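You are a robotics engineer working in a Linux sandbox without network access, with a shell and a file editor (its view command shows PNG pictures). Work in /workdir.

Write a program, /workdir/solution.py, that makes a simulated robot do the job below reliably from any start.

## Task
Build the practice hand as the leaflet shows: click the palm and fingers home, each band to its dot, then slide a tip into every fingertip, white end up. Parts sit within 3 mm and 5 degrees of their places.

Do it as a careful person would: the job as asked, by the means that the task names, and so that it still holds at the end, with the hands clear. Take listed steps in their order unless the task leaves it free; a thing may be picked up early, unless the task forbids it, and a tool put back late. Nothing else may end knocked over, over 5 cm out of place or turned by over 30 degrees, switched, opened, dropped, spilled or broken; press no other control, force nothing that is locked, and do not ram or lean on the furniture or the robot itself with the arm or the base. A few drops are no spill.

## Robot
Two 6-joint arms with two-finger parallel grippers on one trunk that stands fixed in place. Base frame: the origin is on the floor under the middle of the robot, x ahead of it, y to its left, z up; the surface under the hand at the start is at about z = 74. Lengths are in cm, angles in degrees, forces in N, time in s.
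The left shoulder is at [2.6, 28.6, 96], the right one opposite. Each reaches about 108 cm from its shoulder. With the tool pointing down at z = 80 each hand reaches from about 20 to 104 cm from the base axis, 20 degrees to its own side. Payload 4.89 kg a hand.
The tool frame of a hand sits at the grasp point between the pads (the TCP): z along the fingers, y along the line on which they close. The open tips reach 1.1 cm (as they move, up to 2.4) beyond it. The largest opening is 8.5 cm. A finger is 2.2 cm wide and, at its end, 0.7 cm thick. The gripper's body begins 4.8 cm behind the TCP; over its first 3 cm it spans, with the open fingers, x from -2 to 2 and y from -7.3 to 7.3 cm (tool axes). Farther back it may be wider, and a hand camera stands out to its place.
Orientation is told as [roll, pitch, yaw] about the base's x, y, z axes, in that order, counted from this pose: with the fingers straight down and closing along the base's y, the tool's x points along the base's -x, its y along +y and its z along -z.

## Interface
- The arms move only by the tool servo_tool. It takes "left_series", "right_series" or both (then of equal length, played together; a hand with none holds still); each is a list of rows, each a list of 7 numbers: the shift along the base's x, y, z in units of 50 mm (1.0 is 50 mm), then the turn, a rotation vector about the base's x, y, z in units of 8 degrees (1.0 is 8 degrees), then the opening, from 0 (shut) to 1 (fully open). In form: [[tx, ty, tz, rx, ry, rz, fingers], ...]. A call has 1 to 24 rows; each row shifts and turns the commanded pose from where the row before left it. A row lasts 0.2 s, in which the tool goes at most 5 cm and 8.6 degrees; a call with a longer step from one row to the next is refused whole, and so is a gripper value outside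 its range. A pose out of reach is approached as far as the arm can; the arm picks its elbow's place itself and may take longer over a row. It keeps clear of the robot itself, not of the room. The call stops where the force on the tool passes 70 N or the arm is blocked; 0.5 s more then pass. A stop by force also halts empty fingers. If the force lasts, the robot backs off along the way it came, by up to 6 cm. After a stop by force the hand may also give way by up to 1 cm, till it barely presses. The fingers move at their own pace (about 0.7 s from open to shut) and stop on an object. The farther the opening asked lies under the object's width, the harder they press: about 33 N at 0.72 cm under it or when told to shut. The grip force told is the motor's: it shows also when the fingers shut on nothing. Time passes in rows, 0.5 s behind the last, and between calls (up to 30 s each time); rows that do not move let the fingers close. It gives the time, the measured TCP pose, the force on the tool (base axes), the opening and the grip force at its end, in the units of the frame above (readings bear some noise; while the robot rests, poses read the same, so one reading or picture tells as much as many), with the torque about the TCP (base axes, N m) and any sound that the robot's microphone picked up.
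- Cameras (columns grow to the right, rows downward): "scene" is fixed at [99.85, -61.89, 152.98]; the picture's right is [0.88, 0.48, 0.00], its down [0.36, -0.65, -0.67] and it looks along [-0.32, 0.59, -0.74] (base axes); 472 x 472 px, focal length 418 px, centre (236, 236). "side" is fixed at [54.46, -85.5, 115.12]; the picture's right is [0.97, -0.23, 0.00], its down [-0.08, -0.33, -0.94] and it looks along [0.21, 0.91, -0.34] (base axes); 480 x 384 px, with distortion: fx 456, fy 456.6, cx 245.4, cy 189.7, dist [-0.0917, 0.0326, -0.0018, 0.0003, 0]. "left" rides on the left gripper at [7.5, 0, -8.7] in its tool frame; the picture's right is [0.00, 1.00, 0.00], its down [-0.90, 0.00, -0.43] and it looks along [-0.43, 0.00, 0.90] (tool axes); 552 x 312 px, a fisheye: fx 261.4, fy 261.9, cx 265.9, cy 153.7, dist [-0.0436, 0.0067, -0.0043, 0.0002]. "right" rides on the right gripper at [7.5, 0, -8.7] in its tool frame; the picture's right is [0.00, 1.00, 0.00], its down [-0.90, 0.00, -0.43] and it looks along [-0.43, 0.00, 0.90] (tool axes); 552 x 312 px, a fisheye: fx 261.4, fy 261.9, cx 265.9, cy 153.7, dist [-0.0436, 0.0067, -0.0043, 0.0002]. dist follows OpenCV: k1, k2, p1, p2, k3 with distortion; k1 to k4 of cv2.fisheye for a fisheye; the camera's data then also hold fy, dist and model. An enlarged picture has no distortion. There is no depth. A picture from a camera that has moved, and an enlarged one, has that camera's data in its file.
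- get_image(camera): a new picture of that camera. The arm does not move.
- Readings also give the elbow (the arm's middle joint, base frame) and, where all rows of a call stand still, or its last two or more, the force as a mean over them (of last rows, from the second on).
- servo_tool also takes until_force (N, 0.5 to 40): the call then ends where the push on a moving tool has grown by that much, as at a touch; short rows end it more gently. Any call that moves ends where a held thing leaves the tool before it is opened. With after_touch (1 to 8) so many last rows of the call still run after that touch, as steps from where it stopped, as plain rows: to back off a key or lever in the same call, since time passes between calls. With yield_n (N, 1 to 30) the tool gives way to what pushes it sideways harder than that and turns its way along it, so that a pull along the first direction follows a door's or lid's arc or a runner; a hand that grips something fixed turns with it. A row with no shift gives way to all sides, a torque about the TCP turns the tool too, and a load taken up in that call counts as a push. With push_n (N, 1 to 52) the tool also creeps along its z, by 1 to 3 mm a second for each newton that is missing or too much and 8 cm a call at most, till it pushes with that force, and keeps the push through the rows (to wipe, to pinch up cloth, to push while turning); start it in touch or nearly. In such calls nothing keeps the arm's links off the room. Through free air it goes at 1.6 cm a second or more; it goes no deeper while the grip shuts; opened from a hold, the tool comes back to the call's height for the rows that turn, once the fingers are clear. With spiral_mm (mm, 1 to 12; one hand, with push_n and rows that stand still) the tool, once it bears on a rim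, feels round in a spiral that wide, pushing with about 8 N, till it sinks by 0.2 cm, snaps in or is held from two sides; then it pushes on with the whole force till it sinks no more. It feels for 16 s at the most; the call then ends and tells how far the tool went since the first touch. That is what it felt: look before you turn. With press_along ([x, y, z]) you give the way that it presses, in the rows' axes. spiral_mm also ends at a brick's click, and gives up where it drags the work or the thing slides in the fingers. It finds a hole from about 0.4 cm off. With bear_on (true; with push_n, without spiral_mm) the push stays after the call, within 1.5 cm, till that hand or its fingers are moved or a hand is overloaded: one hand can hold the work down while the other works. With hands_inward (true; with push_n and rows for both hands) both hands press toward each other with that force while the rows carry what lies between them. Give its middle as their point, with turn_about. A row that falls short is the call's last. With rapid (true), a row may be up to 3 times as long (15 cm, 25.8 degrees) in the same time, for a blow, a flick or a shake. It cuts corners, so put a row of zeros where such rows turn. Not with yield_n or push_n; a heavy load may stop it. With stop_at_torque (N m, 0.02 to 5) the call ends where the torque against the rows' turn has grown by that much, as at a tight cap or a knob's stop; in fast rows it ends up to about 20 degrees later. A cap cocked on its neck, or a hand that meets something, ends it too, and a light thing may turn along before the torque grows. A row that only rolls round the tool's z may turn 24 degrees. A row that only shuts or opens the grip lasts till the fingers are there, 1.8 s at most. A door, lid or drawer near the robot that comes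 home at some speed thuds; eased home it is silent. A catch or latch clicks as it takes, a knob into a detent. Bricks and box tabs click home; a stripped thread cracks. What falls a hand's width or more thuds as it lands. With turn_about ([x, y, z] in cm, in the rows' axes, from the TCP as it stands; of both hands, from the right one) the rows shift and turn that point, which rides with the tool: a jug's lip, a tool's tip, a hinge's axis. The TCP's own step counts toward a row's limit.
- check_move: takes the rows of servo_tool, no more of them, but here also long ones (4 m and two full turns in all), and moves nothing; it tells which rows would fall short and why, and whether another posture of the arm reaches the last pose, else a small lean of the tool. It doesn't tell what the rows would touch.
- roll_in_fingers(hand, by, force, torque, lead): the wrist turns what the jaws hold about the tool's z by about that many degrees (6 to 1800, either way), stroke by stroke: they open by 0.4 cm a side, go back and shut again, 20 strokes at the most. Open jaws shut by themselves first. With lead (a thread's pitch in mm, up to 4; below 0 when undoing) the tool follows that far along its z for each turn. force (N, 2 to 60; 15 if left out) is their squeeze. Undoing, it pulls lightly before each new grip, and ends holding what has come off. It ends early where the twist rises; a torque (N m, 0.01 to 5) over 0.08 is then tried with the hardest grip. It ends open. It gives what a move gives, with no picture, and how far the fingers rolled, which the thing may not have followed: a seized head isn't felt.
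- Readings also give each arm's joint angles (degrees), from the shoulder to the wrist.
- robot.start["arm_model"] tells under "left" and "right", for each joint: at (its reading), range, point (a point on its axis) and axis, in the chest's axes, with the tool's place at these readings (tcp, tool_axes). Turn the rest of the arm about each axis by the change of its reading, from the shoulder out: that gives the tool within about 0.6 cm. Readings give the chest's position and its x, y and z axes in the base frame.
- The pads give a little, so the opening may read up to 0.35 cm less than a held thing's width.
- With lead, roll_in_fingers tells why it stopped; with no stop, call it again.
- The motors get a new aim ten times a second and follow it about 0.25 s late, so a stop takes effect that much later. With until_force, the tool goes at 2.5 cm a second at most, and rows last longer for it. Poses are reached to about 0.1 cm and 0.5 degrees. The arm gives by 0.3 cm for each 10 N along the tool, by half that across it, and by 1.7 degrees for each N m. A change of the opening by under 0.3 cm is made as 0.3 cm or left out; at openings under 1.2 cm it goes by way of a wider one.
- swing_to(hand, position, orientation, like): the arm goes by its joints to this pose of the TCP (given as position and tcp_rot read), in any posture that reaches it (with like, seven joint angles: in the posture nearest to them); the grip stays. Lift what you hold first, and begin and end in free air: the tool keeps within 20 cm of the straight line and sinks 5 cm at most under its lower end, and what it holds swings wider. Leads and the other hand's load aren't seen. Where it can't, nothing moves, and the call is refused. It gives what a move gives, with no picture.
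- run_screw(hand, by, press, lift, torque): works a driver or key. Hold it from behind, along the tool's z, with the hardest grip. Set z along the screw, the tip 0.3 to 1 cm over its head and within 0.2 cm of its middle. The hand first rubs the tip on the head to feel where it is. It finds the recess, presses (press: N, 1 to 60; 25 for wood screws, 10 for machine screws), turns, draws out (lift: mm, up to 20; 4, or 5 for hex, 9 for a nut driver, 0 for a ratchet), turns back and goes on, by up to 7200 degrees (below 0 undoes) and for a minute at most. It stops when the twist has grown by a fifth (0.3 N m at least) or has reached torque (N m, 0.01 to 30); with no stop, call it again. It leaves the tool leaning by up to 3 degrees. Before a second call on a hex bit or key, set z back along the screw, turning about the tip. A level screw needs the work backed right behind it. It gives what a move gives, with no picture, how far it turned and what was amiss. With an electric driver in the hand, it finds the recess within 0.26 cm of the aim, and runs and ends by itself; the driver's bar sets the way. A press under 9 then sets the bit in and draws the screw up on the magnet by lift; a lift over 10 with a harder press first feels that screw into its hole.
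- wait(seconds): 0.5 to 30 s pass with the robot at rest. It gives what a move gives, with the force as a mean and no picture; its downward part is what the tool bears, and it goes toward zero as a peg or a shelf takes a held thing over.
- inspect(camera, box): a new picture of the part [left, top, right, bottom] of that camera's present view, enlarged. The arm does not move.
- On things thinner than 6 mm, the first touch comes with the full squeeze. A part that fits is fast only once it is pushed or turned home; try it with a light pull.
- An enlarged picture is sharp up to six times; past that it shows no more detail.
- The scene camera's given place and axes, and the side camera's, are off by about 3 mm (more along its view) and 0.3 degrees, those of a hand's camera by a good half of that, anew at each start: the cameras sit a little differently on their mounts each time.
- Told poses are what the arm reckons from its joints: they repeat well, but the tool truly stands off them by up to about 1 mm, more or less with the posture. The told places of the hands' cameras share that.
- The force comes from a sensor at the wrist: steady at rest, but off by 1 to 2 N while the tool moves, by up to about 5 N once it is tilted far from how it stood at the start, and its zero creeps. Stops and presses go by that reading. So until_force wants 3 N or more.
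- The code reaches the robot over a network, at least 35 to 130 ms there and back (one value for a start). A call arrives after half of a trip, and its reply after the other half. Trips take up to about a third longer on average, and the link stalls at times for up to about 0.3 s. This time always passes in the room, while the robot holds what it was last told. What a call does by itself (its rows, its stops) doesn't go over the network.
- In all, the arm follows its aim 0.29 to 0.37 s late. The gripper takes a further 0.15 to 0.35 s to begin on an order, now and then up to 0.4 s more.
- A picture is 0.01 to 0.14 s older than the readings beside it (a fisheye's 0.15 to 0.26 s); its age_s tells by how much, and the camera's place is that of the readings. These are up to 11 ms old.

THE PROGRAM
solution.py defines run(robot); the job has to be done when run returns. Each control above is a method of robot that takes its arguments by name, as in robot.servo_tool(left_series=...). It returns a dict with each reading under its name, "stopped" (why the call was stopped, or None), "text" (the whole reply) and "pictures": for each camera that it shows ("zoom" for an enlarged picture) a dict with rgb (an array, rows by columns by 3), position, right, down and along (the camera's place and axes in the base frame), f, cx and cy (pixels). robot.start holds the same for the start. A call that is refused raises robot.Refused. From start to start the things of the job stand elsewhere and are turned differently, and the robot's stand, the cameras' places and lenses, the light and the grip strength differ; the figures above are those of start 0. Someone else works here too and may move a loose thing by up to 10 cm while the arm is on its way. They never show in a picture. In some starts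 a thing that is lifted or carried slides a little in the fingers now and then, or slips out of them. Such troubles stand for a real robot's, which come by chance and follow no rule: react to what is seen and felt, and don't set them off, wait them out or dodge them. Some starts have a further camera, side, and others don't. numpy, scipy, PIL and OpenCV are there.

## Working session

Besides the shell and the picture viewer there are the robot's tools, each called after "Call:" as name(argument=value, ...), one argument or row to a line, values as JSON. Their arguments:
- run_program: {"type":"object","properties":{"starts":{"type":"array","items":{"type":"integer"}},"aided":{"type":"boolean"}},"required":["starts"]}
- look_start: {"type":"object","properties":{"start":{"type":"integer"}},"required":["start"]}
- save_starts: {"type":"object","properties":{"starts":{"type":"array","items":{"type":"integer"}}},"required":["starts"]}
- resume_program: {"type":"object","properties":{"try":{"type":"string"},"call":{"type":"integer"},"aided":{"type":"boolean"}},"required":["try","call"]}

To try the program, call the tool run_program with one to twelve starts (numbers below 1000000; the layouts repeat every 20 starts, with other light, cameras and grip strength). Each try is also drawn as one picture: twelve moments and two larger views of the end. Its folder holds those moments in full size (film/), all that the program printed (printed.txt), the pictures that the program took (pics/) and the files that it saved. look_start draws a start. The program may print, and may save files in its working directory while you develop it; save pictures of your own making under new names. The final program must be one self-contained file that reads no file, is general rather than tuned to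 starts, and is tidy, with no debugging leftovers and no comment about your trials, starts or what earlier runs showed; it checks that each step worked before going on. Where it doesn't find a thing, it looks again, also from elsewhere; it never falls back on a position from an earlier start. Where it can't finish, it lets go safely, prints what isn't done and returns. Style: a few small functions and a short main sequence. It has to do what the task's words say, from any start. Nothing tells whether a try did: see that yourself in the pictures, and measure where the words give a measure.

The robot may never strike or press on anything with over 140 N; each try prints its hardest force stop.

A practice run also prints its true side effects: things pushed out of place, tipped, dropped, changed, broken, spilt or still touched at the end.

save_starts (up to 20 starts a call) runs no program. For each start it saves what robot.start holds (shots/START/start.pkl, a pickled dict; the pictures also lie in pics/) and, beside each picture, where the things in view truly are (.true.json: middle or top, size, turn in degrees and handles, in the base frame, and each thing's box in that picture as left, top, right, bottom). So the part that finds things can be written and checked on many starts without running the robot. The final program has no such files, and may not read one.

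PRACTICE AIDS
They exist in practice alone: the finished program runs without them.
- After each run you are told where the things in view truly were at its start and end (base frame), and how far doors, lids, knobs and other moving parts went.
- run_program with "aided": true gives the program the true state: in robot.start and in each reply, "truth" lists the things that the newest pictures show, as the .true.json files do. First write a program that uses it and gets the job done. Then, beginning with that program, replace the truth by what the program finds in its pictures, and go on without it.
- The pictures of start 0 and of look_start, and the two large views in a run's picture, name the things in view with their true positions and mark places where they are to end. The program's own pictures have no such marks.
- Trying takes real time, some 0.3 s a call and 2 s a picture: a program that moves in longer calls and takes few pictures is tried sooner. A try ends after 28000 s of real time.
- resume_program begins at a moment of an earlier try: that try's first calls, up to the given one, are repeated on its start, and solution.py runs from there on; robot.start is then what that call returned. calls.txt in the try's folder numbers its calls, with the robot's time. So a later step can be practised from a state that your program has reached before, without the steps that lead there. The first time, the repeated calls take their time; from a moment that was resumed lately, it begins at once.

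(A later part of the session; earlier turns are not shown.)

View /workdir/v/a.jpg

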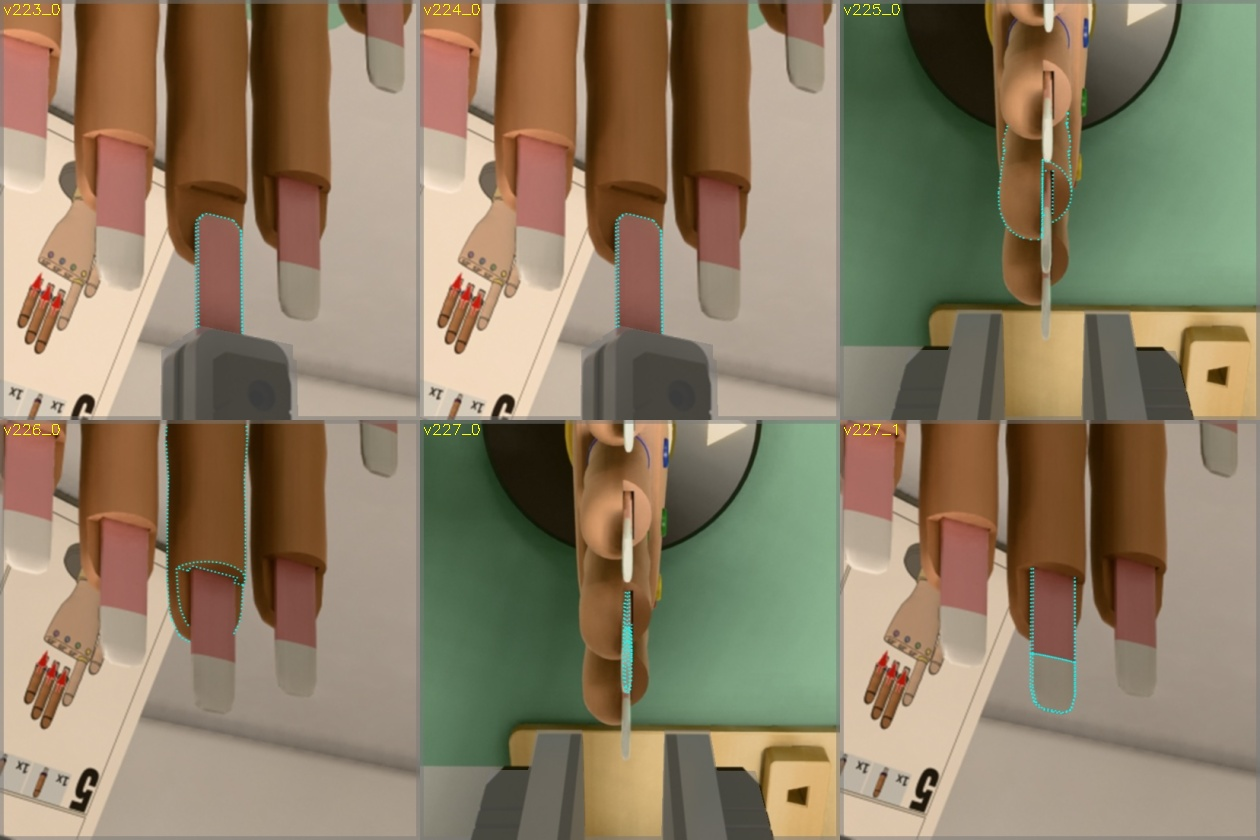

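```bash
cd /workdir/dev; wc -l p*.py; cat mk.sh; cat p0_geom.py p1_shape.py p2_view.py
```

```text
   70 p0_geom.py
  109 p1_shape.py
  194 p2_view.py
   76 p2b_parts.py
   26 p2c_find.py
  189 p3_arm.py
  121 p4_bench.py
  179 p5_look.py
  159 p6_grip.py
  388 p7_build.py
    1 pd.py
 1512 total
#!/bin/sh
cd /workdir/dev; cat p0_geom.py p1_shape.py p2_view.py p2c_find.py p2b_parts.py p3_arm.py p4_bench.py p5_look.py p6_grip.py p7_build.py "$@" > ../solution.py; python -m py_compile ../solution.py
import collections
import copy
import functools
import itertools

import cv2
import numpy as np
from scipy.spatial import KDTree
from scipy.spatial.transform import Rotation

# ---------------------------------------------------------------- poses (4 x 4, cm)

X, Y, Z = np.eye(3)


def unit(v):
    v = np.asarray(v, float)
    return v / np.maximum(np.linalg.norm(v, axis=-1, keepdims=True), 1e-12)


def pose(rotation, position):
    T = np.eye(4)
    T[:3, :3], T[:3, 3] = rotation, position
    return T


def shift(*v):
    return pose(np.eye(3), np.ravel(v))


def turn(axis, degrees):
    return pose(Rotation.from_rotvec(unit(axis) * np.radians(degrees)).as_matrix(), 0)


def inverse(T):
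    return pose(T[:3, :3].T, -T[:3, :3].T @ T[:3, 3])


def apply(T, points):
    return np.asarray(points, float) @ T[:3, :3].T + T[:3, 3]


def gap(A, B):
    """The shift and the turn (a rotation vector in degrees) that lead from pose A to pose B."""
    return B[:3, 3] - A[:3, 3], Rotation.from_matrix(B[:3, :3] @ A[:3, :3].T).as_rotvec(degrees=True)


def nudge(T, step, spin):
    """Pose T shifted, and turned about its own origin, in base axes."""
    return pose(Rotation.from_rotvec(spin, degrees=True).as_matrix() @ T[:3, :3], T[:3, 3] + step)


def size(v):
    return float(np.linalg.norm(v))


def heading(v):
    return float(np.degrees(np.arctan2(v[1], v[0])))


def angle(a, b):
    return float(np.degrees(np.arccos(np.clip(unit(a) @ unit(b), -1, 1))))


def best_of(scored, count):
    """The items with the highest scores, from pairs (score, item)."""
    return [item for _, item in sorted(scored, key=lambda pair: -pair[0])[:count]]


DOWN = turn(Y, 180)


# ---------------------------------------------------------------- shapes


def oval(rx, ry, z, x=0.0, y=0.0, power=2.0, corners=32):
    a = np.arange(corners) * 2 * np.pi / corners
    c, s = np.cos(a), np.sin(a)
    return np.c_[x + rx * np.sign(c) * abs(c) ** (2 / power), y + ry * np.sign(s) * abs(s) ** (2 / power),
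                 np.full(corners, z)]


def slab(rx, ry, z, corner, x=0.0, y=0.0):
    """A rectangle with round corners."""
    quarter = np.repeat(np.arange(4), 4)
    a = np.radians(90 * quarter + np.tile([0, 30, 60, 90], 4))
    hub = np.array([[1, 1], [-1, 1], [-1, -1], [1, -1]])[quarter] * [rx - corner, ry - corner]
    return np.c_[hub + corner * np.c_[np.cos(a), np.sin(a)] + [x, y], np.full(16, z)]


def key(outline, z, grow=0.0, x=0.0, y=0.0):
    """The trapezoid of a keyed peg or socket; its wide side faces the front (-x)."""
    front, back, depth = outline
    slope = (front - back) / 2 / depth
    wide = front / 2 + grow * (np.hypot(1, slope) + slope)
    narrow = back / 2 + grow * (np.hypot(1, slope) - slope)
    d = depth / 2 + grow
    return np.array([[-d, wide, z], [-d, -wide, z], [d, -narrow, z], [d, narrow, z]]) + [x, y, 0]


def scatter(triangles, count):
    """Points spread evenly over triangles, with the normals there."""
    a, b, c = triangles.transpose(1, 0, 2)
    normals = np.cross(b - a, c - a)
    area = np.cumsum(np.linalg.norm(normals, axis=1))
    steps = np.arange(count) + 0.5
    k = np.searchsorted(area, steps / count * area[-1])
    u, v = np.sqrt(steps * 0.7549 % 1)[:, None], (steps * 0.5698 % 1)[:, None]
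    return a[k] + u * (b - a)[k] + u * v * (c - b)[k], unit(normals[k])


class Shape:
    """Solids, each a colour and a stack of rings, and marks on them, each a closed line and the way it faces."""

    def __init__(self, solids, marks=()):
        edges, self.faces = [], {}
        for colour, rings in solids:
            rings = np.array(rings, float)
            ends = [np.broadcast_to(r.mean(0), r.shape)[None] for r in (rings[0], rings[-1])]
            a = np.concatenate([ends[0], rings, ends[1]])
            b = np.roll(a, -1, 1)
            normals = unit(np.cross(b[1:] - a[:-1], a[1:] - b[:-1]))
            around = np.stack([a[1:-1], b[1:-1], normals[:-1], normals[1:]], 2)
            along = np.stack([a[1:-2], a[2:-1], normals[1:-1], np.roll(normals, 1, 1)[1:-1]], 2)
            edges += [around.reshape(-1, 4, 3), along.reshape(-1, 4, 3)]
            faces = np.r_[np.stack([a[:-1], b[:-1], b[1:]], 2)[1:], np.stack([a[:-1], b[1:], a[1:]], 2)[:-1]]
            self.faces[colour] = np.r_[self.faces.get(colour, np.zeros((0, 3, 3))), faces.reshape(-1, 3, 3)]
        count = sum(map(len, edges))
        for line, facing in marks:
            facing = np.broadcast_to(unit(facing), line.shape)
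            edges.append(np.stack([line, np.roll(line, -1, 0), facing, facing], 1))
        self.edges, self.triangles = np.concatenate(edges), np.concatenate(list(self.faces.values()))
        self.marked = np.arange(len(self.edges)) >= count
        self.sharp = self.marked | ((self.edges[:, 2] * self.edges[:, 3]).sum(1) < 0.8)
        self.corners, self.colours = self.edges[:, 0], [colour for colour in self.faces if colour != "white"]
        self.middle = (self.corners.min(0) + self.corners.max(0)) / 2
        self.radius = np.linalg.norm(self.corners - self.middle, axis=1).max()

    def skin(self):
        """Points all over the surface and along the sharp edges."""
        a, b, c = self.triangles.transpose(1, 0, 2)
        area = np.linalg.norm(np.cross(b - a, c - a), axis=1).sum() / 2
        lines = [np.linspace(p, q, int(size(q - p) / 0.25) + 1, endpoint=False) for p, q in self.edges[self.sharp & ~self.marked, :2]]
        return np.concatenate([scatter(self.triangles, int(area * 6))[0], *lines])

    def probes(self):
        """For each colour, open points of the surface that show it, with their normals."""
        found = {}
        for colour, faces in self.faces.items():
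            points, normals = scatter(faces, 90)
            bare = [not self.hides(p + 20 * n, p[None], 0.03)[0] for p, n in zip(points, normals)]
            found[colour] = points[bare], normals[bare]
        return found

    def squashed(self, centre, axis, factor):
        """This shape as a grip leaves it: narrower along an axis."""
        def squash(points):
            return points - (1 - factor) * ((points - centre) @ axis)[..., None] * axis

        shape = copy.copy(self)
        shape.edges = np.concatenate([squash(self.edges[:, :2]), self.edges[:, 2:]], 1)
        shape.triangles = squash(self.triangles)
        shape.probes = {colour: (squash(points), normals) for colour, (points, normals) in self.probes.items()}
        return shape

    def hides(self, eye, points, slack):
        """Which of the points lie behind this shape by more than their slack, seen from the eye."""
        a, b, c = (self.triangles - eye).transpose(1, 0, 2)
        normal = np.cross(b - a, c - a)
        front = (normal * a).sum(1) < -1e-9
        a, b, c, normal = a[front], b[front], c[front], normal[front]
        rays = unit(points - eye)
        inside = (rays @ np.cross(a, b).T <= 0) & (rays @ np.cross(b, c).T <= 0) & (rays @ np.cross(c, a).T <= 0)
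        i, j = np.nonzero(inside)
        depth = (normal[j] * a[j]).sum(1) / np.minimum((normal[j] * rays[i]).sum(1), -1e-12)
        behind = depth < (np.linalg.norm(points - eye, axis=1) - slack)[i]
        return np.isin(np.arange(len(points)), i[behind])


# ---------------------------------------------------------------- pictures

COLOURS = {  # hue from, to; saturation from, to; brightness from, to
    "skin": (15, 30, 0.2, 0.85, 0.12, 2), "wood": (31, 52, 0.15, 0.66, 0.15, 2), "gold": (33, 52, 0.6, 1, 0.15, 2),
    "pink": (-20, 15, 0.18, 0.65, 0.2, 2), "white": (-30, 330, 0, 0.22, 0.3, 2), "black": (-30, 330, 0, 1, 0, 0.22),
    "red": (-15, 10, 0.62, 1, 0.12, 2), "yellow": (42, 66, 0.6, 1, 0.2, 2), "green": (85, 140, 0.45, 1, 0.08, 2),
    "blue": (205, 245, 0.45, 1, 0.1, 2), "purple": (258, 305, 0.4, 1, 0.1, 2), "mat": (125, 180, 0.12, 0.55, 0.15, 2),
}


def camera_pose(picture):
    axes = np.array([picture["right"], picture["down"], picture["along"]]).T
    return pose(Rotation.from_matrix(axes).as_matrix(), picture["position"])


def fisheye_pixels(lens, points):
    """Where points, given in the camera's frame, show in its plain picture."""
    off = np.maximum(np.hypot(points[:, 0], points[:, 1]), 1e-9)
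    t = np.arctan2(off, points[:, 2])
    bent = t * (1 + sum(k * t ** (2 * i + 2) for i, k in enumerate(lens["dist"])))
    return points[:, :2] * (bent / off)[:, None] * [lens["f"], lens["fy"]] + [lens["cx"], lens["cy"]]


def colour_cast(rgb):
    """The tint of the grey that fills most of a picture."""
    pixels = rgb[::4, ::4].reshape(-1, 3).astype(float)
    tint = np.log(pixels[(pixels.min(1) > 50) & (pixels.max(1) < 250)])
    tint -= tint.mean(1, keepdims=True)
    cast = np.zeros(3)
    for limit in (0.25, 0.12, 0.06, 0.04):
        near = np.ptp(tint - cast, axis=1) < limit
        if near.sum() > 200:
            cast = np.median(tint[near], 0)
    return np.exp(cast)


class View:
    """An enlarged picture with the pose of its camera."""

    def __init__(self, picture, camera, cast):
        self.pose = camera
        self.focal, self.centre = picture["f"], np.array([picture["cx"], picture["cy"]]) - 0.5
        self.image = cv2.GaussianBlur(picture["rgb"].astype(np.float32), (0, 0), 0.8)
        self.cast, self.masks = cast, {}
        self.open = np.pad(np.ones(np.array(self.image.shape[:2]) - 10, np.uint8), 5)

    def without(self, bodies):
        """This view with what some convex bodies, each given by its corners, cover left out."""
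        view = copy.copy(self)
        view.open = self.open.copy()
        for corners in bodies:
            if apply(inverse(self.pose), corners)[:, 2].min() > 0.5:
                cv2.fillConvexPoly(view.open, cv2.convexHull(self.project(corners).astype(np.int32)), 0)
        return view

    def project(self, points):
        q = apply(inverse(self.pose), points)
        return q[..., :2] / np.maximum(q[..., 2:], 1e-3) * self.focal + self.centre

    def cells(self, points):
        u, v = np.moveaxis(np.clip(self.project(points) + 0.5, 0, np.array(self.open.shape[::-1]) - 1).astype(int), -1, 0)
        return v, u

    def shows(self, points):
        return self.open[self.cells(points)] > 0

    def mask(self, *colours):
        """How far each pixel has one of these colours, from 0 to 1."""
        if colours not in self.masks:
            hue, saturation, brightness = cv2.split(cv2.cvtColor(self.image / np.float32(255 * self.cast), cv2.COLOR_RGB2HSV))
            hue = (hue + 30) % 360 - 30 - 3.5 * (self.image[..., 0] > 250)
            inside = [(h0 <= hue) & (hue <= h1) & (s0 <= saturation) & (saturation <= s1) & (b0 <= brightness) & (brightness <= b1)
                      for h0, h1, s0, s1, b0, b1 in map(COLOURS.get, colours)]
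            self.masks[colours] = cv2.GaussianBlur(np.any(inside, 0).astype(np.float32), (0, 0), 1.0)
        return self.masks[colours]

    def read(self, colour, points):
        """The mask of a colour at these points; nan where the picture does not show them."""
        cells = self.cells(points)
        return np.where(self.open[cells] > 0, self.mask(colour)[cells], np.nan)


def visible(points, camera, others):
    """Which of the points no other thing (shape, pose) hides from a camera."""
    seen = np.ones(len(points), bool)
    for shape, T in others:
        seen[seen] = ~shape.hides(apply(inverse(T), camera[:3, 3]), apply(inverse(T), points[seen]), 0.05)
    return seen


def colour_shares(shape, T, views, others=(), shifts=np.zeros((1, 3)), white=False):
    """For each colour of a shape at pose T, and each of several shifts: the share of it that shows that colour."""
    shares = []
    for colour in shape.faces if white else shape.colours:
        points, normals = apply(T, shape.probes[colour][0]), shape.probes[colour][1] @ T[:3, :3].T
        hits = count = np.zeros(len(shifts))
        for view in views:
            facing = points[normals @ unit(view.pose[:3, 3] - points.mean(0) - shifts.mean(0)) > 0.3]
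            values = view.read(colour, facing[visible(facing, view.pose, others)] + shifts[:, None])
            hits, count = hits + np.nansum(values, 1), count + np.where(np.isnan(values), 0.2, 1).sum(1)
        shares.append((hits + 1) / (count + 2))
    return np.array(shares)


def colour_match(*arguments, **options):
    return np.exp(np.log(colour_shares(*arguments, **options)).mean(0))


def outline(shape, T, view, others, rim_only):
    """Points on the edges of a shape that a view should show, with the edges' directions in the picture."""
    eye, edges = apply(inverse(T), view.pose[:3, 3]), shape.edges
    one, two = (edges[:, 2:] * unit(eye - edges[:, :1])).sum(2).T
    edges, marked = (a[(one * two < 0) | (shape.sharp & (np.maximum(one, two) > 0.15) & (not rim_only))]
                     for a in (edges, shape.marked))
    line = np.diff(view.project(apply(T, edges[:, :2])), axis=1)[:, 0]
    length = np.minimum(np.linalg.norm(line, axis=1), 2000)
    ends = np.cumsum(length)
    places = np.arange(2, ends[-1], max(5, ends[-1] / 500))
    k = np.searchsorted(ends, places)
    local = edges[k, 1] + ((ends[k] - places) / length[k])[:, None] * (edges[k, 0] - edges[k, 1])
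    points = apply(T, local)
    seen = view.shows(points) & ~shape.hides(eye, local, np.where(marked[k], 0.25, 0.1))
    seen[seen] = visible(points[seen], view.pose, others)
    return points[seen], unit(line[k][seen])


def edge_match(shape, T, view, others, shifts):
    """For each of several shifts of a shape at pose T: how well its outline lies on edges in a view."""
    points, tangents = outline(shape, T, view, others, False)
    if not len(points):
        return np.zeros(len(shifts))
    across = tangents @ [[0, 1], [-1, 0]] * max(1.5, 0.07 * view.focal / size(points[0] - view.pose[:3, 3]))
    pixels = view.project(points + shifts[:, None])
    one, two = (cv2.remap(view.image, (pixels + side).astype(np.float32), None, cv2.INTER_LINEAR) for side in (across, -across))
    contrast = np.where(view.shows(points + shifts[:, None]), np.minimum(np.linalg.norm(one - two, axis=2) / 25, 1), 0.3)
    return (contrast.sum(1) + 6) / (len(points) + 20)


def nearest_edges(image, pixels, tangents, reach):
    """How far the nearest strong edge lies across each tangent, in pixels, and how clear it is."""
    step = max(1.0, reach / 10)
    across = np.arange(-int(reach / step) - 2, int(reach / step) + 3) * step
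    normals, profile = tangents @ [[0, 1], [-1, 0]], 0
    for along in (-2, 0, 2):
        grid = ((pixels + along * tangents)[:, None] + across[:, None] * normals[:, None]).astype(np.float32)
        profile = profile + np.atleast_3d(cv2.remap(image, grid, None, cv2.INTER_LINEAR, borderMode=cv2.BORDER_REPLICATE)) / 3
    slope = np.linalg.norm(profile[:, 2:] - profile[:, :-2], axis=2)
    before, here, after, across = slope[:, :-2], slope[:, 1:-1], slope[:, 2:], across[2:-2]
    clear = np.where((here >= before) & (here > after) & (here > 4), np.minimum(here / 25, 1), 0)
    best = np.arange(len(pixels)), (np.sqrt(clear) * np.exp(-1.5 * (across / reach) ** 2)).argmax(1)
    between = 0.5 * (before - after)[best] / np.minimum((before - 2 * here + after)[best], -1e-6)
    return normals, across[best[1]] + step * np.clip(between, -0.5, 0.5), clear[best]


def fit(shape, T, views, reaches, spread=(1.0, 10.0), others=(), by_colour=False, calibrate=False):
    """Move a shape from pose T until its edges lie on those in the views; gives the pose and the share that do.

    reaches: how far to look for edges in each round (cm). spread: how far it may have to move and turn, in its own axes.
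    by_colour: go by the outline of its colours. calibrate: also correct the camera's pose in all views alike.
    Each picture may also slide a little by itself, since the arm's readings are not exact.
    """
    mount = [0.12, 0.12, 0.35, 0.12, 0.12, 0.12] if calibrate else [1e-6] * 6
    sigma = np.r_[np.repeat(spread, 6 // len(spread)), mount, [0.025] * 2 * len(views)]
    moved, share = np.zeros(len(sigma)), 0.0
    for reach in reaches:
        rows = []
        for i, view in enumerate(views):
            points, tangents = outline(shape, T, view, others, by_colour)
            if len(points):
                q, own = apply(inverse(view.pose), points), slice(12 + 2 * i, 14 + 2 * i)
                scale = view.focal / q[:, 2].mean()
                pixels, span = view.project(points) + scale * moved[own], max(2.5, reach * scale)
                image = 40 * view.mask(*shape.colours) if by_colour else view.image
                normals, off, clear = nearest_edges(image, pixels, tangents, span)
                local = np.c_[normals * view.focal, -(normals * (pixels - view.centre)).sum(1)] / q[:, 2:]
                pull, lever = local @ view.pose[:3, :3].T @ T[:3, :3], apply(inverse(T), points) - shape.middle
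                J = np.zeros((len(q), len(sigma)))
                J[:, :12] = np.c_[pull, np.radians(np.cross(lever, pull)), -local, -np.radians(np.cross(q, local))]
                J[:, own] = scale * normals
                rows.append((J * 4 / span, off * 4 / span, clear))
        if not rows:
            return T, 0.0
        (J, off, clear), change = map(np.concatenate, zip(*rows)), np.zeros(len(sigma))
        for _ in range(8):
            weight = clear / (1 + (off - J @ change) ** 2) / 6
            change = np.linalg.solve(J.T @ (J * weight[:, None]) + np.diag(sigma ** -2), J.T @ (weight * off) - moved / sigma ** 2)
        moved += change
        T = T @ nudge(shift(shape.middle), change[:3], change[3:6]) @ shift(-shape.middle)
        for view in views if calibrate else ():
            view.pose = view.pose @ nudge(np.eye(4), change[6:9], change[9:12])
        share = float(np.sum(np.sqrt(clear) / (1 + ((off - J @ change) / 2) ** 4)) / max(len(off), 30))
    return T, share
```

```bash
cd /workdir/dev; cat p2c_find.py p2b_parts.py p3_arm.py p4_bench.py
```

```text
COARSE, FINE = (1.0, 0.7, 0.5, 0.35), (0.25, 0.18, 0.12, 0.08, 0.05)


def resting(shape, tilt, level):
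    """The pose of a shape, tilted so, that rests at a level with its middle over the origin."""
    return shift(*-apply(tilt, shape.middle)[:2], level - apply(tilt, shape.corners)[:, 2].min()) @ tilt


def guesses(shape, rests, views, area, count, yaws=range(0, 360, 12), step=0.5):
    """The poses, from a grid over an area (x from, to, y from, to), at which the views show a shape's colours best."""
    grid = np.mgrid[area[0]:area[1]:step, area[2]:area[3]:step, 0:1].reshape(3, -1).T
    found = []
    for rest in rests:
        heart = grid + apply(rest, shape.middle)
        votes = sum(np.nan_to_num(view.read(colour, heart)) for view in views for colour in shape.colours)
        shifts = grid[votes > 0.4 * max(votes.max(), 1)]
        for yaw in yaws if len(shifts) else ():
            scores = colour_match(shape, turn(Z, yaw) @ rest, views, shifts=shifts, white=True)
            found.append((scores.max(), shift(shifts[scores.argmax()]) @ turn(Z, yaw) @ rest))
    chosen = []
    for score, T in sorted(found, key=lambda f: -f[0]):
        if len(chosen) < count and all(size(gap(T, other)[0]) > 4 or size(gap(T, other)[1]) > 25 for _, other in chosen):
            chosen.append((score, T))
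    return [T for _, T in chosen]


# ---------------------------------------------------------------- the kit (cm; z up as built, the front faces -x)

POST_KEY, PEG_KEY = (2.81, 1.68, 1.8), (1.1, 0.66, 0.9)
SOCKETS = {"thumb": (0, 5.8, 5.2), "index": (0, 3.3, 9.8), "middle": (0, 1.1, 9.8),
           "ring": (0, -1.1, 9.8), "little": (0, -3.3, 9.8)}
FINGERS = {"thumb": ("red", 5.8, 1.02), "index": ("yellow", 7.4, 0.9), "middle": ("green", 8.2, 0.9),
           "ring": ("blue", 7.6, 0.875), "little": ("purple", 6.0, 0.85)}  # band, length, radius
RUBBER = ("palm", *FINGERS)
NAIL_BED, BED_LENGTH, SLOT_WIDTH, SLOT_DEPTH = -0.175, 1.5, 0.245, 0.8
TIP_ORDER = ["thumb", "little", "index", "ring", "middle"]  # the lowest first, so that no tip stands in the way


def stand_shape():
    disc = [oval(r, r, z, corners=48) for r, z in [(6.2, 0), (6.2, 1.3), (5.9, 1.6)]]
    post = [key(POST_KEY, 1.6), key(POST_KEY, 6.0), key(POST_KEY, 6.2, -0.2)]
    arrow = np.array([[-5.5, 0, 1.62], [-3.8, -0.9, 1.62], [-3.8, 0.9, 1.62]])
    return Shape([("black", disc), ("white", post)], [(arrow, Z)])


def cuff_shape():
    rings = [oval(2.3 - cut, 3.0 - cut, z) for cut, z in [(0.15, 0), (0, 0.15), (0, 2.05), (0.15, 2.2)]]
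    return Shape([("gold", rings)], [(key(POST_KEY, 2.2, 0.085), Z), (key(POST_KEY, 0, 0.085), -Z)])


def finger_shape(band, length, radius):
    def ring(z, part, flat):
        edge = np.arccos(max(-1, NAIL_BED / (part * radius)))
        a = np.r_[np.linspace(-edge, edge, 15), np.linspace(edge, 2 * np.pi - edge, 11)[1:-1]]
        points = np.c_[part * radius * np.cos(a), part * radius * np.sin(a), np.full(len(a), z)]
        return np.maximum(points, [NAIL_BED if flat else -9, -9, -9])

    step = length - BED_LENGTH
    shaft = [(0.57, 1.017), (0.245 * length, 0.963), (0.39 * length, 1.033), (0.51 * length, 0.958), (0.6 * length, 0.978),
             (step, 0.966)]
    end = [(step + 0.002, 0.966), (length - 0.86, 0.92), (length - 0.53, 0.845), (length - 0.23, 0.68), (length - 0.03, 0.33)]
    body = [ring(*r, False) for r in shaft] + [ring(*r, True) for r in end]
    collar = [oval(radius + 0.02, radius + 0.02, z, corners=24) for z in (0, 0.57)]
    peg = [key(PEG_KEY, -1.4, -0.12), key(PEG_KEY, -1.28), key(PEG_KEY, 0)]
    slot = key((1.15, 1.15, SLOT_WIDTH), step, x=NAIL_BED - SLOT_WIDTH / 2)
    return Shape([("skin", body), (band, collar), ("white", peg)], [(slot, Z)])


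def palm_shape():
    body = [oval(rx, ry, z, power=power) for z, rx, ry, power in [
        (0, 1.9, 2.6, 2.2), (1.2, 1.9, 2.65, 2.2), (2.6, 1.85, 3.0, 2.3), (4.2, 1.75, 3.8, 2.6), (6.2, 1.6, 4.25, 3.0),
        (8.2, 1.45, 4.5, 3.6), (9.6, 1.28, 4.56, 4.5), (9.8, 1.1, 4.36, 4.6)]]
    lobe = [oval(rx, ry, z, y=y, corners=24) for z, rx, ry, y in [
        (1.2, 0.9, 0.65, 2.13), (2.4, 1.47, 1.67, 2.93), (3.65, 1.45, 1.95, 4.22), (4.64, 1.35, 1.68, 5.34), (5.2, 1.15, 1.15, 5.8)]]
    marks = [(key(PEG_KEY, z - sunk, 0.143 - sunk, x, y), Z) for x, y, z in SOCKETS.values() for sunk in (0, 0.12)]
    return Shape([("skin", body), ("skin", lobe)], marks + [(key(POST_KEY, 0, 0.235), -Z)])


def tip_shape():
    def rings(*sizes):
        return [oval(0.085 * ry / 0.55, ry, z, power=3.0, corners=16) for z, ry in sizes]

    return Shape([("pink", rings((0, 0.37), (0.2, 0.55), (2.8, 0.55))),
                  ("white", rings((2.8, 0.55), (3.54, 0.55), (3.89, 0.455), (4, 0.27)))])


def board_shape(depth, rack, extras=()):
    """A parts board with its rack (x, half depth, height) and whatever else stands on it."""
    x, half, height = rack
    solids = [[slab(depth / 2, 13, z, 0.8) for z in (0, 0.8)], [slab(half, 12.2, z, 0.3, x) for z in (0.8, height)], *extras]
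    return Shape([("wood", rings) for rings in solids])


SHAPES = {"stand": stand_shape(), "cuff": cuff_shape(), "palm": palm_shape(), "tip": tip_shape(),
          "left board": board_shape(19.95, (-5.48, 1.6, 2.37), [[key((2.7, 1.62, 1.73), z, g, 5, -4) for z, g in [(0.8, 0), (2.4, 0), (2.6, -0.2)]]]),
          "right board": board_shape(10.95, (0, 1.2, 2.17)), **{name: finger_shape(*sizes) for name, sizes in FINGERS.items()}}


def shape_of(name):
    return SHAPES["tip" if name.startswith("tip") else name]


# ---------------------------------------------------------------- arms

JOINT_LIMITS = np.array([[-100, 100], [-60, 100], [14, 160], [-60, 265], [22, 158], [-172, 172]])
WIDEST, TABLE = 8.5, 74.0  # the jaws' largest opening, the table's height


class Trouble(Exception):
    """A step did not work."""


def pad_reach(opening):
    """How far the pads reach beyond the TCP."""
    return 2.33 - 1.25 * (max(opening - 0.6, 0) / 7.9) ** 2.2


def hand_boxes(opening, shut_to=None):
    """The gripper as boxes (low corner, high corner) in the tool frame, with what its pads sweep as they shut."""
    shut_to = opening if shut_to is None else shut_to
    side, end, far = opening / 2, pad_reach(opening), pad_reach(shut_to)
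    finger = np.array([[[-1.1, shut_to / 2, end - 3.75], [1.1, side + 0.7, far]],
                       [[-0.75, side + 0.7, end - 3.75], [0.75, side + 1.35, far - 0.6]],
                       [[-1.4, shut_to / 2 + 0.1, end - 5.3], [1.4, side + 3.1, far - 3.75]],
                       [[-1.85, side, end - 7], [1.85, min(side + 4.3, 7.3), far - 5.3]]])
    body = [[[-2, -4.1, -9.6], [2, 4.1, -4.8]], [[-1.85, -7.3, -9.6], [1.85, 7.3, end - 7]], [[-3.8, -3.8, -28], [3.8, 3.8, -9.6]],
            [[-5.2, -1.6, -12.3], [9.3, 1.6, -7.9]]]
    return np.r_[finger, np.sort(finger * [1, -1, 1], axis=1), body]


def box_points(boxes, steps=2):
    """A lattice of points through each box."""
    lattice = np.array(list(itertools.product(np.linspace(0, 1, steps), repeat=3)))
    return boxes[:, :1] + lattice * (boxes[:, 1:] - boxes[:, :1])


def box_gap(boxes, T, points):
    """How far the nearest of the points is from boxes at pose T (below 0: inside), 5 at the most."""
    local = apply(inverse(T), points)
    local = local[((local > boxes.min((0, 1)) - 5) & (local < boxes.max((0, 1)) + 5)).all(1)].T
    outside = np.maximum(boxes[:, 0, :, None] - local, local - boxes[:, 1, :, None]).max(1)
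    return float(outside.min(initial=5))


class Arm:
    def __init__(self, robot, side):
        self.robot, self.side = robot, side
        self.outward = 1 if side == "left" else -1
        model = robot.start["arm_model"][side]
        self.turning = [i for i, axis in enumerate(model["axis"]) if any(axis)]
        self.chest = pose(np.array(robot.start["chest axes"]).T, robot.start["chest position"])
        self.home, self.pivots, self.axes = (np.array(model[k])[self.turning] for k in ("at", "point", "axis"))
        self.home_tool = pose(np.array(model["tool_axes"]).T, model["tcp"])
        self.parking = shift(45, 42 * self.outward, TABLE + 29) @ DOWN
        self.bias = np.zeros(3)  # brings this arm's readings in line with the other's
        self.lens_error, self.cast = np.eye(4), np.ones(3)
        self.holds, self.in_hand, self.width = None, None, 0.0  # a part's name, its pose in the tool frame, its width there
        self.heard = ""
        self.note(robot.start)
        self.grip = self.opening
        self.lens = robot.start["pictures"][side]
        self.mount = inverse(self.tool) @ camera_pose(self.lens)

    def note(self, reply):
        rpy = Rotation.from_euler("xyz", reply[self.side + "_tcp_rot"], degrees=True)
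        self.tool = pose(rpy.as_matrix(), reply[self.side + "_position"] + self.bias) @ DOWN
        self.joints = np.array(reply[self.side + "_joint angles"])[self.turning]
        self.opening = reply[self.side + "_opening"]
        self.force = np.array(reply[self.side + "_ft_force"])
        self.heard += reply.get("text", "").partition("heard:")[2]
        self.reply = reply

    def chain(self, joints):
        """The tool's pose and each joint's place and axis at these joint angles."""
        T, places, axes = self.chest, [], []
        for change, pivot, axis in zip(np.radians(joints - self.home), self.pivots, self.axes):
            places.append(apply(T, pivot))
            axes.append(T[:3, :3] @ axis)
            R = cv2.Rodrigues(axis * change)[0]
            T = T @ pose(R, pivot - R @ pivot)
        return T @ self.home_tool, np.array(places), np.array(axes)

    def spine(self, joints):
        """Points along the forearm and the wrist."""
        T, places, _ = self.chain(joints)
        corners = [*places[2:5], apply(T, [0, 0, -24.2]), places[5]]
        return np.concatenate([np.linspace(a, b, int(size(b - a) / 3) + 2) for a, b in zip(corners, corners[1:])])

    def posture(self, target):
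        """Joint angles that give the target pose well within the joints' limits, or None."""
        joints = self.home.copy()
        for _ in range(50):
            T, places, axes = self.chain(joints)
            step, spin = gap(T, target)
            if size(step) < 0.02 and size(spin) < 0.05:
                joints[5] = (joints[5] + 180) % 360 - 180
                return joints if ((joints > JOINT_LIMITS[:, 0]) & (joints < JOINT_LIMITS[:, 1])).all() else None
            J = np.c_[np.radians(np.cross(axes, T[:3, 3] - places)), axes].T
            change = np.linalg.solve(J.T @ J + 1e-4 * np.eye(6), J.T @ np.r_[step, spin])
            joints[5] += change[5] / max(1, abs(change[5]) / 90)
            joints[:5] += change[:5] / max(1, abs(change[:5]).max() / 20)
        return None

    def line(self, start, target, pace):
        """Poses on the straight way between two poses; a wide turn goes the way that the joints allow."""
        step, spin = gap(start, target)
        ends = [self.posture(T) for T in (start, target)] if size(spin) > 30 else [None]
        by_joints = all(joints is not None for joints in ends)
        sweep = 1.3 * max(size(spin), abs(ends[1] - ends[0]).max()) if by_joints else size(spin)
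        way = []
        for part in np.linspace(0, 1, int(np.ceil(max(size(step) / pace, sweep / (2 * pace)))) + 1)[1:-1]:
            way.append(nudge(start, part * step, part * spin))
            if by_joints:
                way[-1][:3, :3] = self.chain(ends[0] + part * (ends[1] - ends[0]))[0][:3, :3]
        return way + [target]

    def row(self, step=(0, 0, 0), spin=(0, 0, 0)):
        return [*(np.array(step) / 5).tolist(), *(np.array(spin) / 8).tolist(), float(np.clip(self.grip / WIDEST, 0, 1))]

    def call(self, control, **arguments):
        try:
            return getattr(self.robot, control)(**arguments)
        except self.robot.Refused as refusal:
            raise Trouble(f"the robot refused: {refusal}") from refusal

    def play(self, rows, **options):
        """Run rows; tells why they were stopped, or None."""
        for i in range(0, len(rows), 24):
            self.note(self.call("servo_tool", **{self.side + "_series": rows[i:i + 24]}, **options))
            if self.reply["stopped"]:
                break
        return self.reply["stopped"]

    def follow(self, way, **options):
        """Go through these poses; a short last row lets the tool land exactly."""
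        way = [self.tool, *way]
        step, spin = gap(way[-1], way[-2])
        last = 1 / max(size(step) / 0.4, size(spin) / 1.5, 1)
        way[-1:-1] = [nudge(way[-1], last * step, last * spin)] if last < 0.6 else []
        return self.play([self.row(*gap(a, b)) for a, b in zip(way, way[1:])], **options)

    def move(self, target, pace=4.0, **options):
        return self.follow(self.line(self.tool, target, pace), **options)

        self.grip = opening
        self.play([self.row()] * 2)

    def rest(self):
        self.note(self.call("wait", seconds=0.5))

    def is_empty(self):
        return self.opening < min(self.width / 2, 0.5)

    def boxes(self):
        """The gripper and what it holds."""
        if not self.holds:
            return hand_boxes(self.opening)
        corners = apply(self.in_hand, shape_of(self.holds).corners)
        return np.r_[hand_boxes(self.opening), [[corners.min(0), corners.max(0)]]]

    def load(self):
        """The shape of the held part; the rubber ones give in the grip."""
        shape, tool = shape_of(self.holds), inverse(self.in_hand)
        x, y, z = apply(self.in_hand, shape.skin).T
        between = y[(abs(x) < 1.1) & (abs(z - pad_reach(self.opening) + 1.9) < 1.9)]
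        if self.holds not in RUBBER or len(between) < 5:
            return shape
        return shape.squashed(tool[:3, 3], tool[:3, 1], np.clip((self.opening + 0.05) / np.ptp(between), 0.5, 1))

    def picture(self, point, width):
        """An enlarged picture of about this width round a point."""
        centre = apply(inverse(self.tool @ self.mount), [point])
        u, v = fisheye_pixels(self.lens, centre)[0]
        half = max(22, np.arctan(width / 2 / size(centre)) * self.lens["f"])
        rows, columns = self.lens["rgb"].shape[:2]
        box = np.clip([u - half, v - half, u + half, v + half], 0, [columns, rows] * 2).astype(int)
        if min(box[2:] - box[:2]) < 16:
            raise Trouble("the place to look at is out of the camera's view")
        return self.call("inspect", camera=self.side, box=box.tolist())["pictures"]["zoom"]

    def viewpoint(self, point, bearing, lean, distance):
        """The tool pose whose camera sees the point along a bearing, leaning from straight down."""
        T = turn(Z, bearing) @ turn(Y, 14 - lean) @ DOWN
        return pose(T[:3, :3], point - distance * sight(bearing, lean) - T[:3, :3] @ self.mount[:3, 3])


def sight(bearing, lean):
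    return -(turn(Z, bearing) @ turn(Y, -lean))[:3, 2]


# ---------------------------------------------------------------- the bench: what stands where, and moving among it

BERTH = 2.5  # how far a travelling hand stays from things
WALL_SIDE, WALL_BACK, TABLE_FRONT = 59.5, 55.5, -23.0  # from the stand
LEAFLET = np.mgrid[18:30:2, -26:26:2, 0:28:2].reshape(3, -1).T  # the space that it may take up, from the stand


class Bench:
    def __init__(self, robot):
        self.left, self.right = Arm(robot, "left"), Arm(robot, "right")
        self.places = {}  # the poses of the things that are known and not in a hand
        self.built = {}  # the parts that are in place, each with the name of what it sits on

    @property
    def centre(self):
        return self.places["stand"][:3, 3]

    def other(self, arm):
        return self.right if arm is self.left else self.left

    def obstacles(self, arm=None, but=()):
        """Points on all known things; for an arm, also on the other hand."""
        points = [apply(T, shape_of(name).skin) for name, T in self.places.items() if name not in but]
        points.append(LEAFLET + self.centre if "stand" in self.places else np.zeros((0, 3)))
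        if arm:
            points.append(apply(self.other(arm).tool, box_points(self.other(arm).boxes(), 7).reshape(-1, 3)))
        return np.concatenate(points)

    def room(self, boxes, T, points):
        """How far boxes at pose T stay from the points, the table and the walls."""
        corners = apply(T, box_points(boxes)).reshape(-1, 3)
        walls = (self.centre[:2] + [WALL_BACK, WALL_SIDE] - corners[:, :2]).min() if "stand" in self.places else 5
        return min(box_gap(boxes, T, points), corners[:, 2].min() - TABLE, walls)

    def reaches(self, arm, T):
        """Whether an arm can take a pose with its wrist off the wall, the table and the things."""
        joints = arm.posture(T)
        if joints is None:
            return False
        wrist = arm.chain(joints)[1][3:5]
        if wrist[:, 2].min() < TABLE + 12 or "stand" in self.places and wrist[:, 1].max() > self.centre[1] + WALL_SIDE - 6.2:
            return False
        return wrist[:, 2].min() > TABLE + 35 or np.linalg.norm(self.obstacles()[::5, None] - wrist, axis=2).min(initial=99) > 9

    def apart(self, arm, T, other_tool=None):
        """Whether an arm at a pose stays clear of the other arm."""
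        other = self.other(arm)
        own, joints = arm.posture(T), other.joints if other_tool is None else other.posture(other_tool)
        return np.linalg.norm(arm.spine(own)[:, None] - other.spine(joints), axis=2).min() > 18

    def route(self, arm, target, pace):
        """The legs of a way to a pose: up, across and down, as high as the things in between ask. Where the arm cannot
        reach so high, the way begins or ends nearer to the robot."""
        boxes, points = arm.boxes(), self.obstacles(arm)
        out, into = (min(0.5, self.room(boxes, T, points)) for T in (arm.tool, target))
        wanted, needed = np.array([out, out, BERTH, into, into]), np.minimum([out, out, min(out, into), into, into], 0.3)
        best = -np.inf, None
        for backs, rise in itertools.product(itertools.product((0, 8), repeat=2), range(0, 36, 3)):
            height = min(arm.tool[2, 3], target[2, 3]) + rise
            first, last = ([T, shift(-back, 0, 0) @ T, shift(-back, 0, max(0, height - T[2, 3])) @ T]
                           for T, back in zip((arm.tool, target), backs))
            if all(np.allclose(T, stops[0]) or self.reaches(arm, T) for stops in (first, last) for T in stops[1:]):
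                stops = first + last[::-1]
                legs = [[] if np.allclose(a, b) else arm.line(a, b, pace / 2) for a, b in zip(stops, stops[1:])]
                rooms = np.array([min((self.room(boxes, T, points) for T in leg), default=BERTH) for leg in legs])
                if (rooms > needed - 0.15).all() and (rooms - wanted).min() > best[0] + 0.1:
                    best = (rooms - wanted).min(), legs
            if best[0] > -0.15:
                break
        if best[1] is None:
            raise Trouble(f"the {arm.side} hand has no free way")
        return best[1]

    def go(self, arm, target):
        way = [T for leg in self.route(arm, target, 2.5 if arm.holds else 4.0) if leg for T in [*leg[1:-1:2], leg[-1], leg[-1]]][:-1]
        stopped = way and arm.follow(way)
        step, spin = gap(arm.tool, target)
        if stopped or size(step) > 1 or size(spin) > 4:
            raise Trouble(f"the {arm.side} hand did not get to its place ({stopped or 'it fell short'})")

    def park(self, arm):
        """Take a hand off to its own side; with a part in it, it stays over the table."""
        place = shift(self.centre + [-8, 20 * arm.outward, 24]) @ DOWN if arm.holds else arm.parking
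        if size(gap(arm.tool, place)[0]) > 3:
            self.go(arm, place)

    def view(self, arm, point, width):
        """A picture from where a hand is."""
        picture = arm.picture(point, width)
        blinds = [corners for a in (self.left, self.right) for corners in apply(a.tool, box_points(hand_boxes(a.opening)[:9]))
                  if size(corners.mean(0) - picture["position"]) < size(point - picture["position"]) + 2]
        return View(picture, shift(arm.bias) @ camera_pose(picture) @ arm.lens_error, arm.cast).without(blinds)

    def aim(self, arm, point, distance, wish, others=(), used=()):
        """Let a hand's camera see a point from the nearest new direction (bearing, lean) to a wish that it can take."""
        directions = [d for d in itertools.product(range(-150, 151, 15), (8, 14, 25, 35, 45, 55, 65))
                      if all(angle(sight(*d), sight(*old)) > 12 for old in used)]
        directions.sort(key=lambda d: angle(sight(*d), sight(*wish)) + 0.2 * abs(d[0] - wish[0]))
        points = self.obstacles(arm)
        for hiding, direction in itertools.product((others, ()), directions[:70]):
            T = arm.viewpoint(point, *direction, distance)
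            if (visible(point + np.outer([-0.6, 0, 0.6], Y), T @ arm.mount, hiding).all() and self.reaches(arm, T)
                    and self.apart(arm, T) and self.room(arm.boxes(), T, points) > 2):
                self.go(arm, T)
                arm.rest()
                return direction
        return None

    def look(self, arm, point, width, distance, wishes, others=()):
        """A picture for each wished direction that a hand can come near to."""
        views, used = [], []
        for wish in wishes:
            direction = self.aim(arm, point, distance, wish, others, used)
            if direction:
                views.append(self.view(arm, point, width))
                used.append(direction)
        if not views:
            raise Trouble(f"the {arm.side} hand cannot look there")
        return views
```

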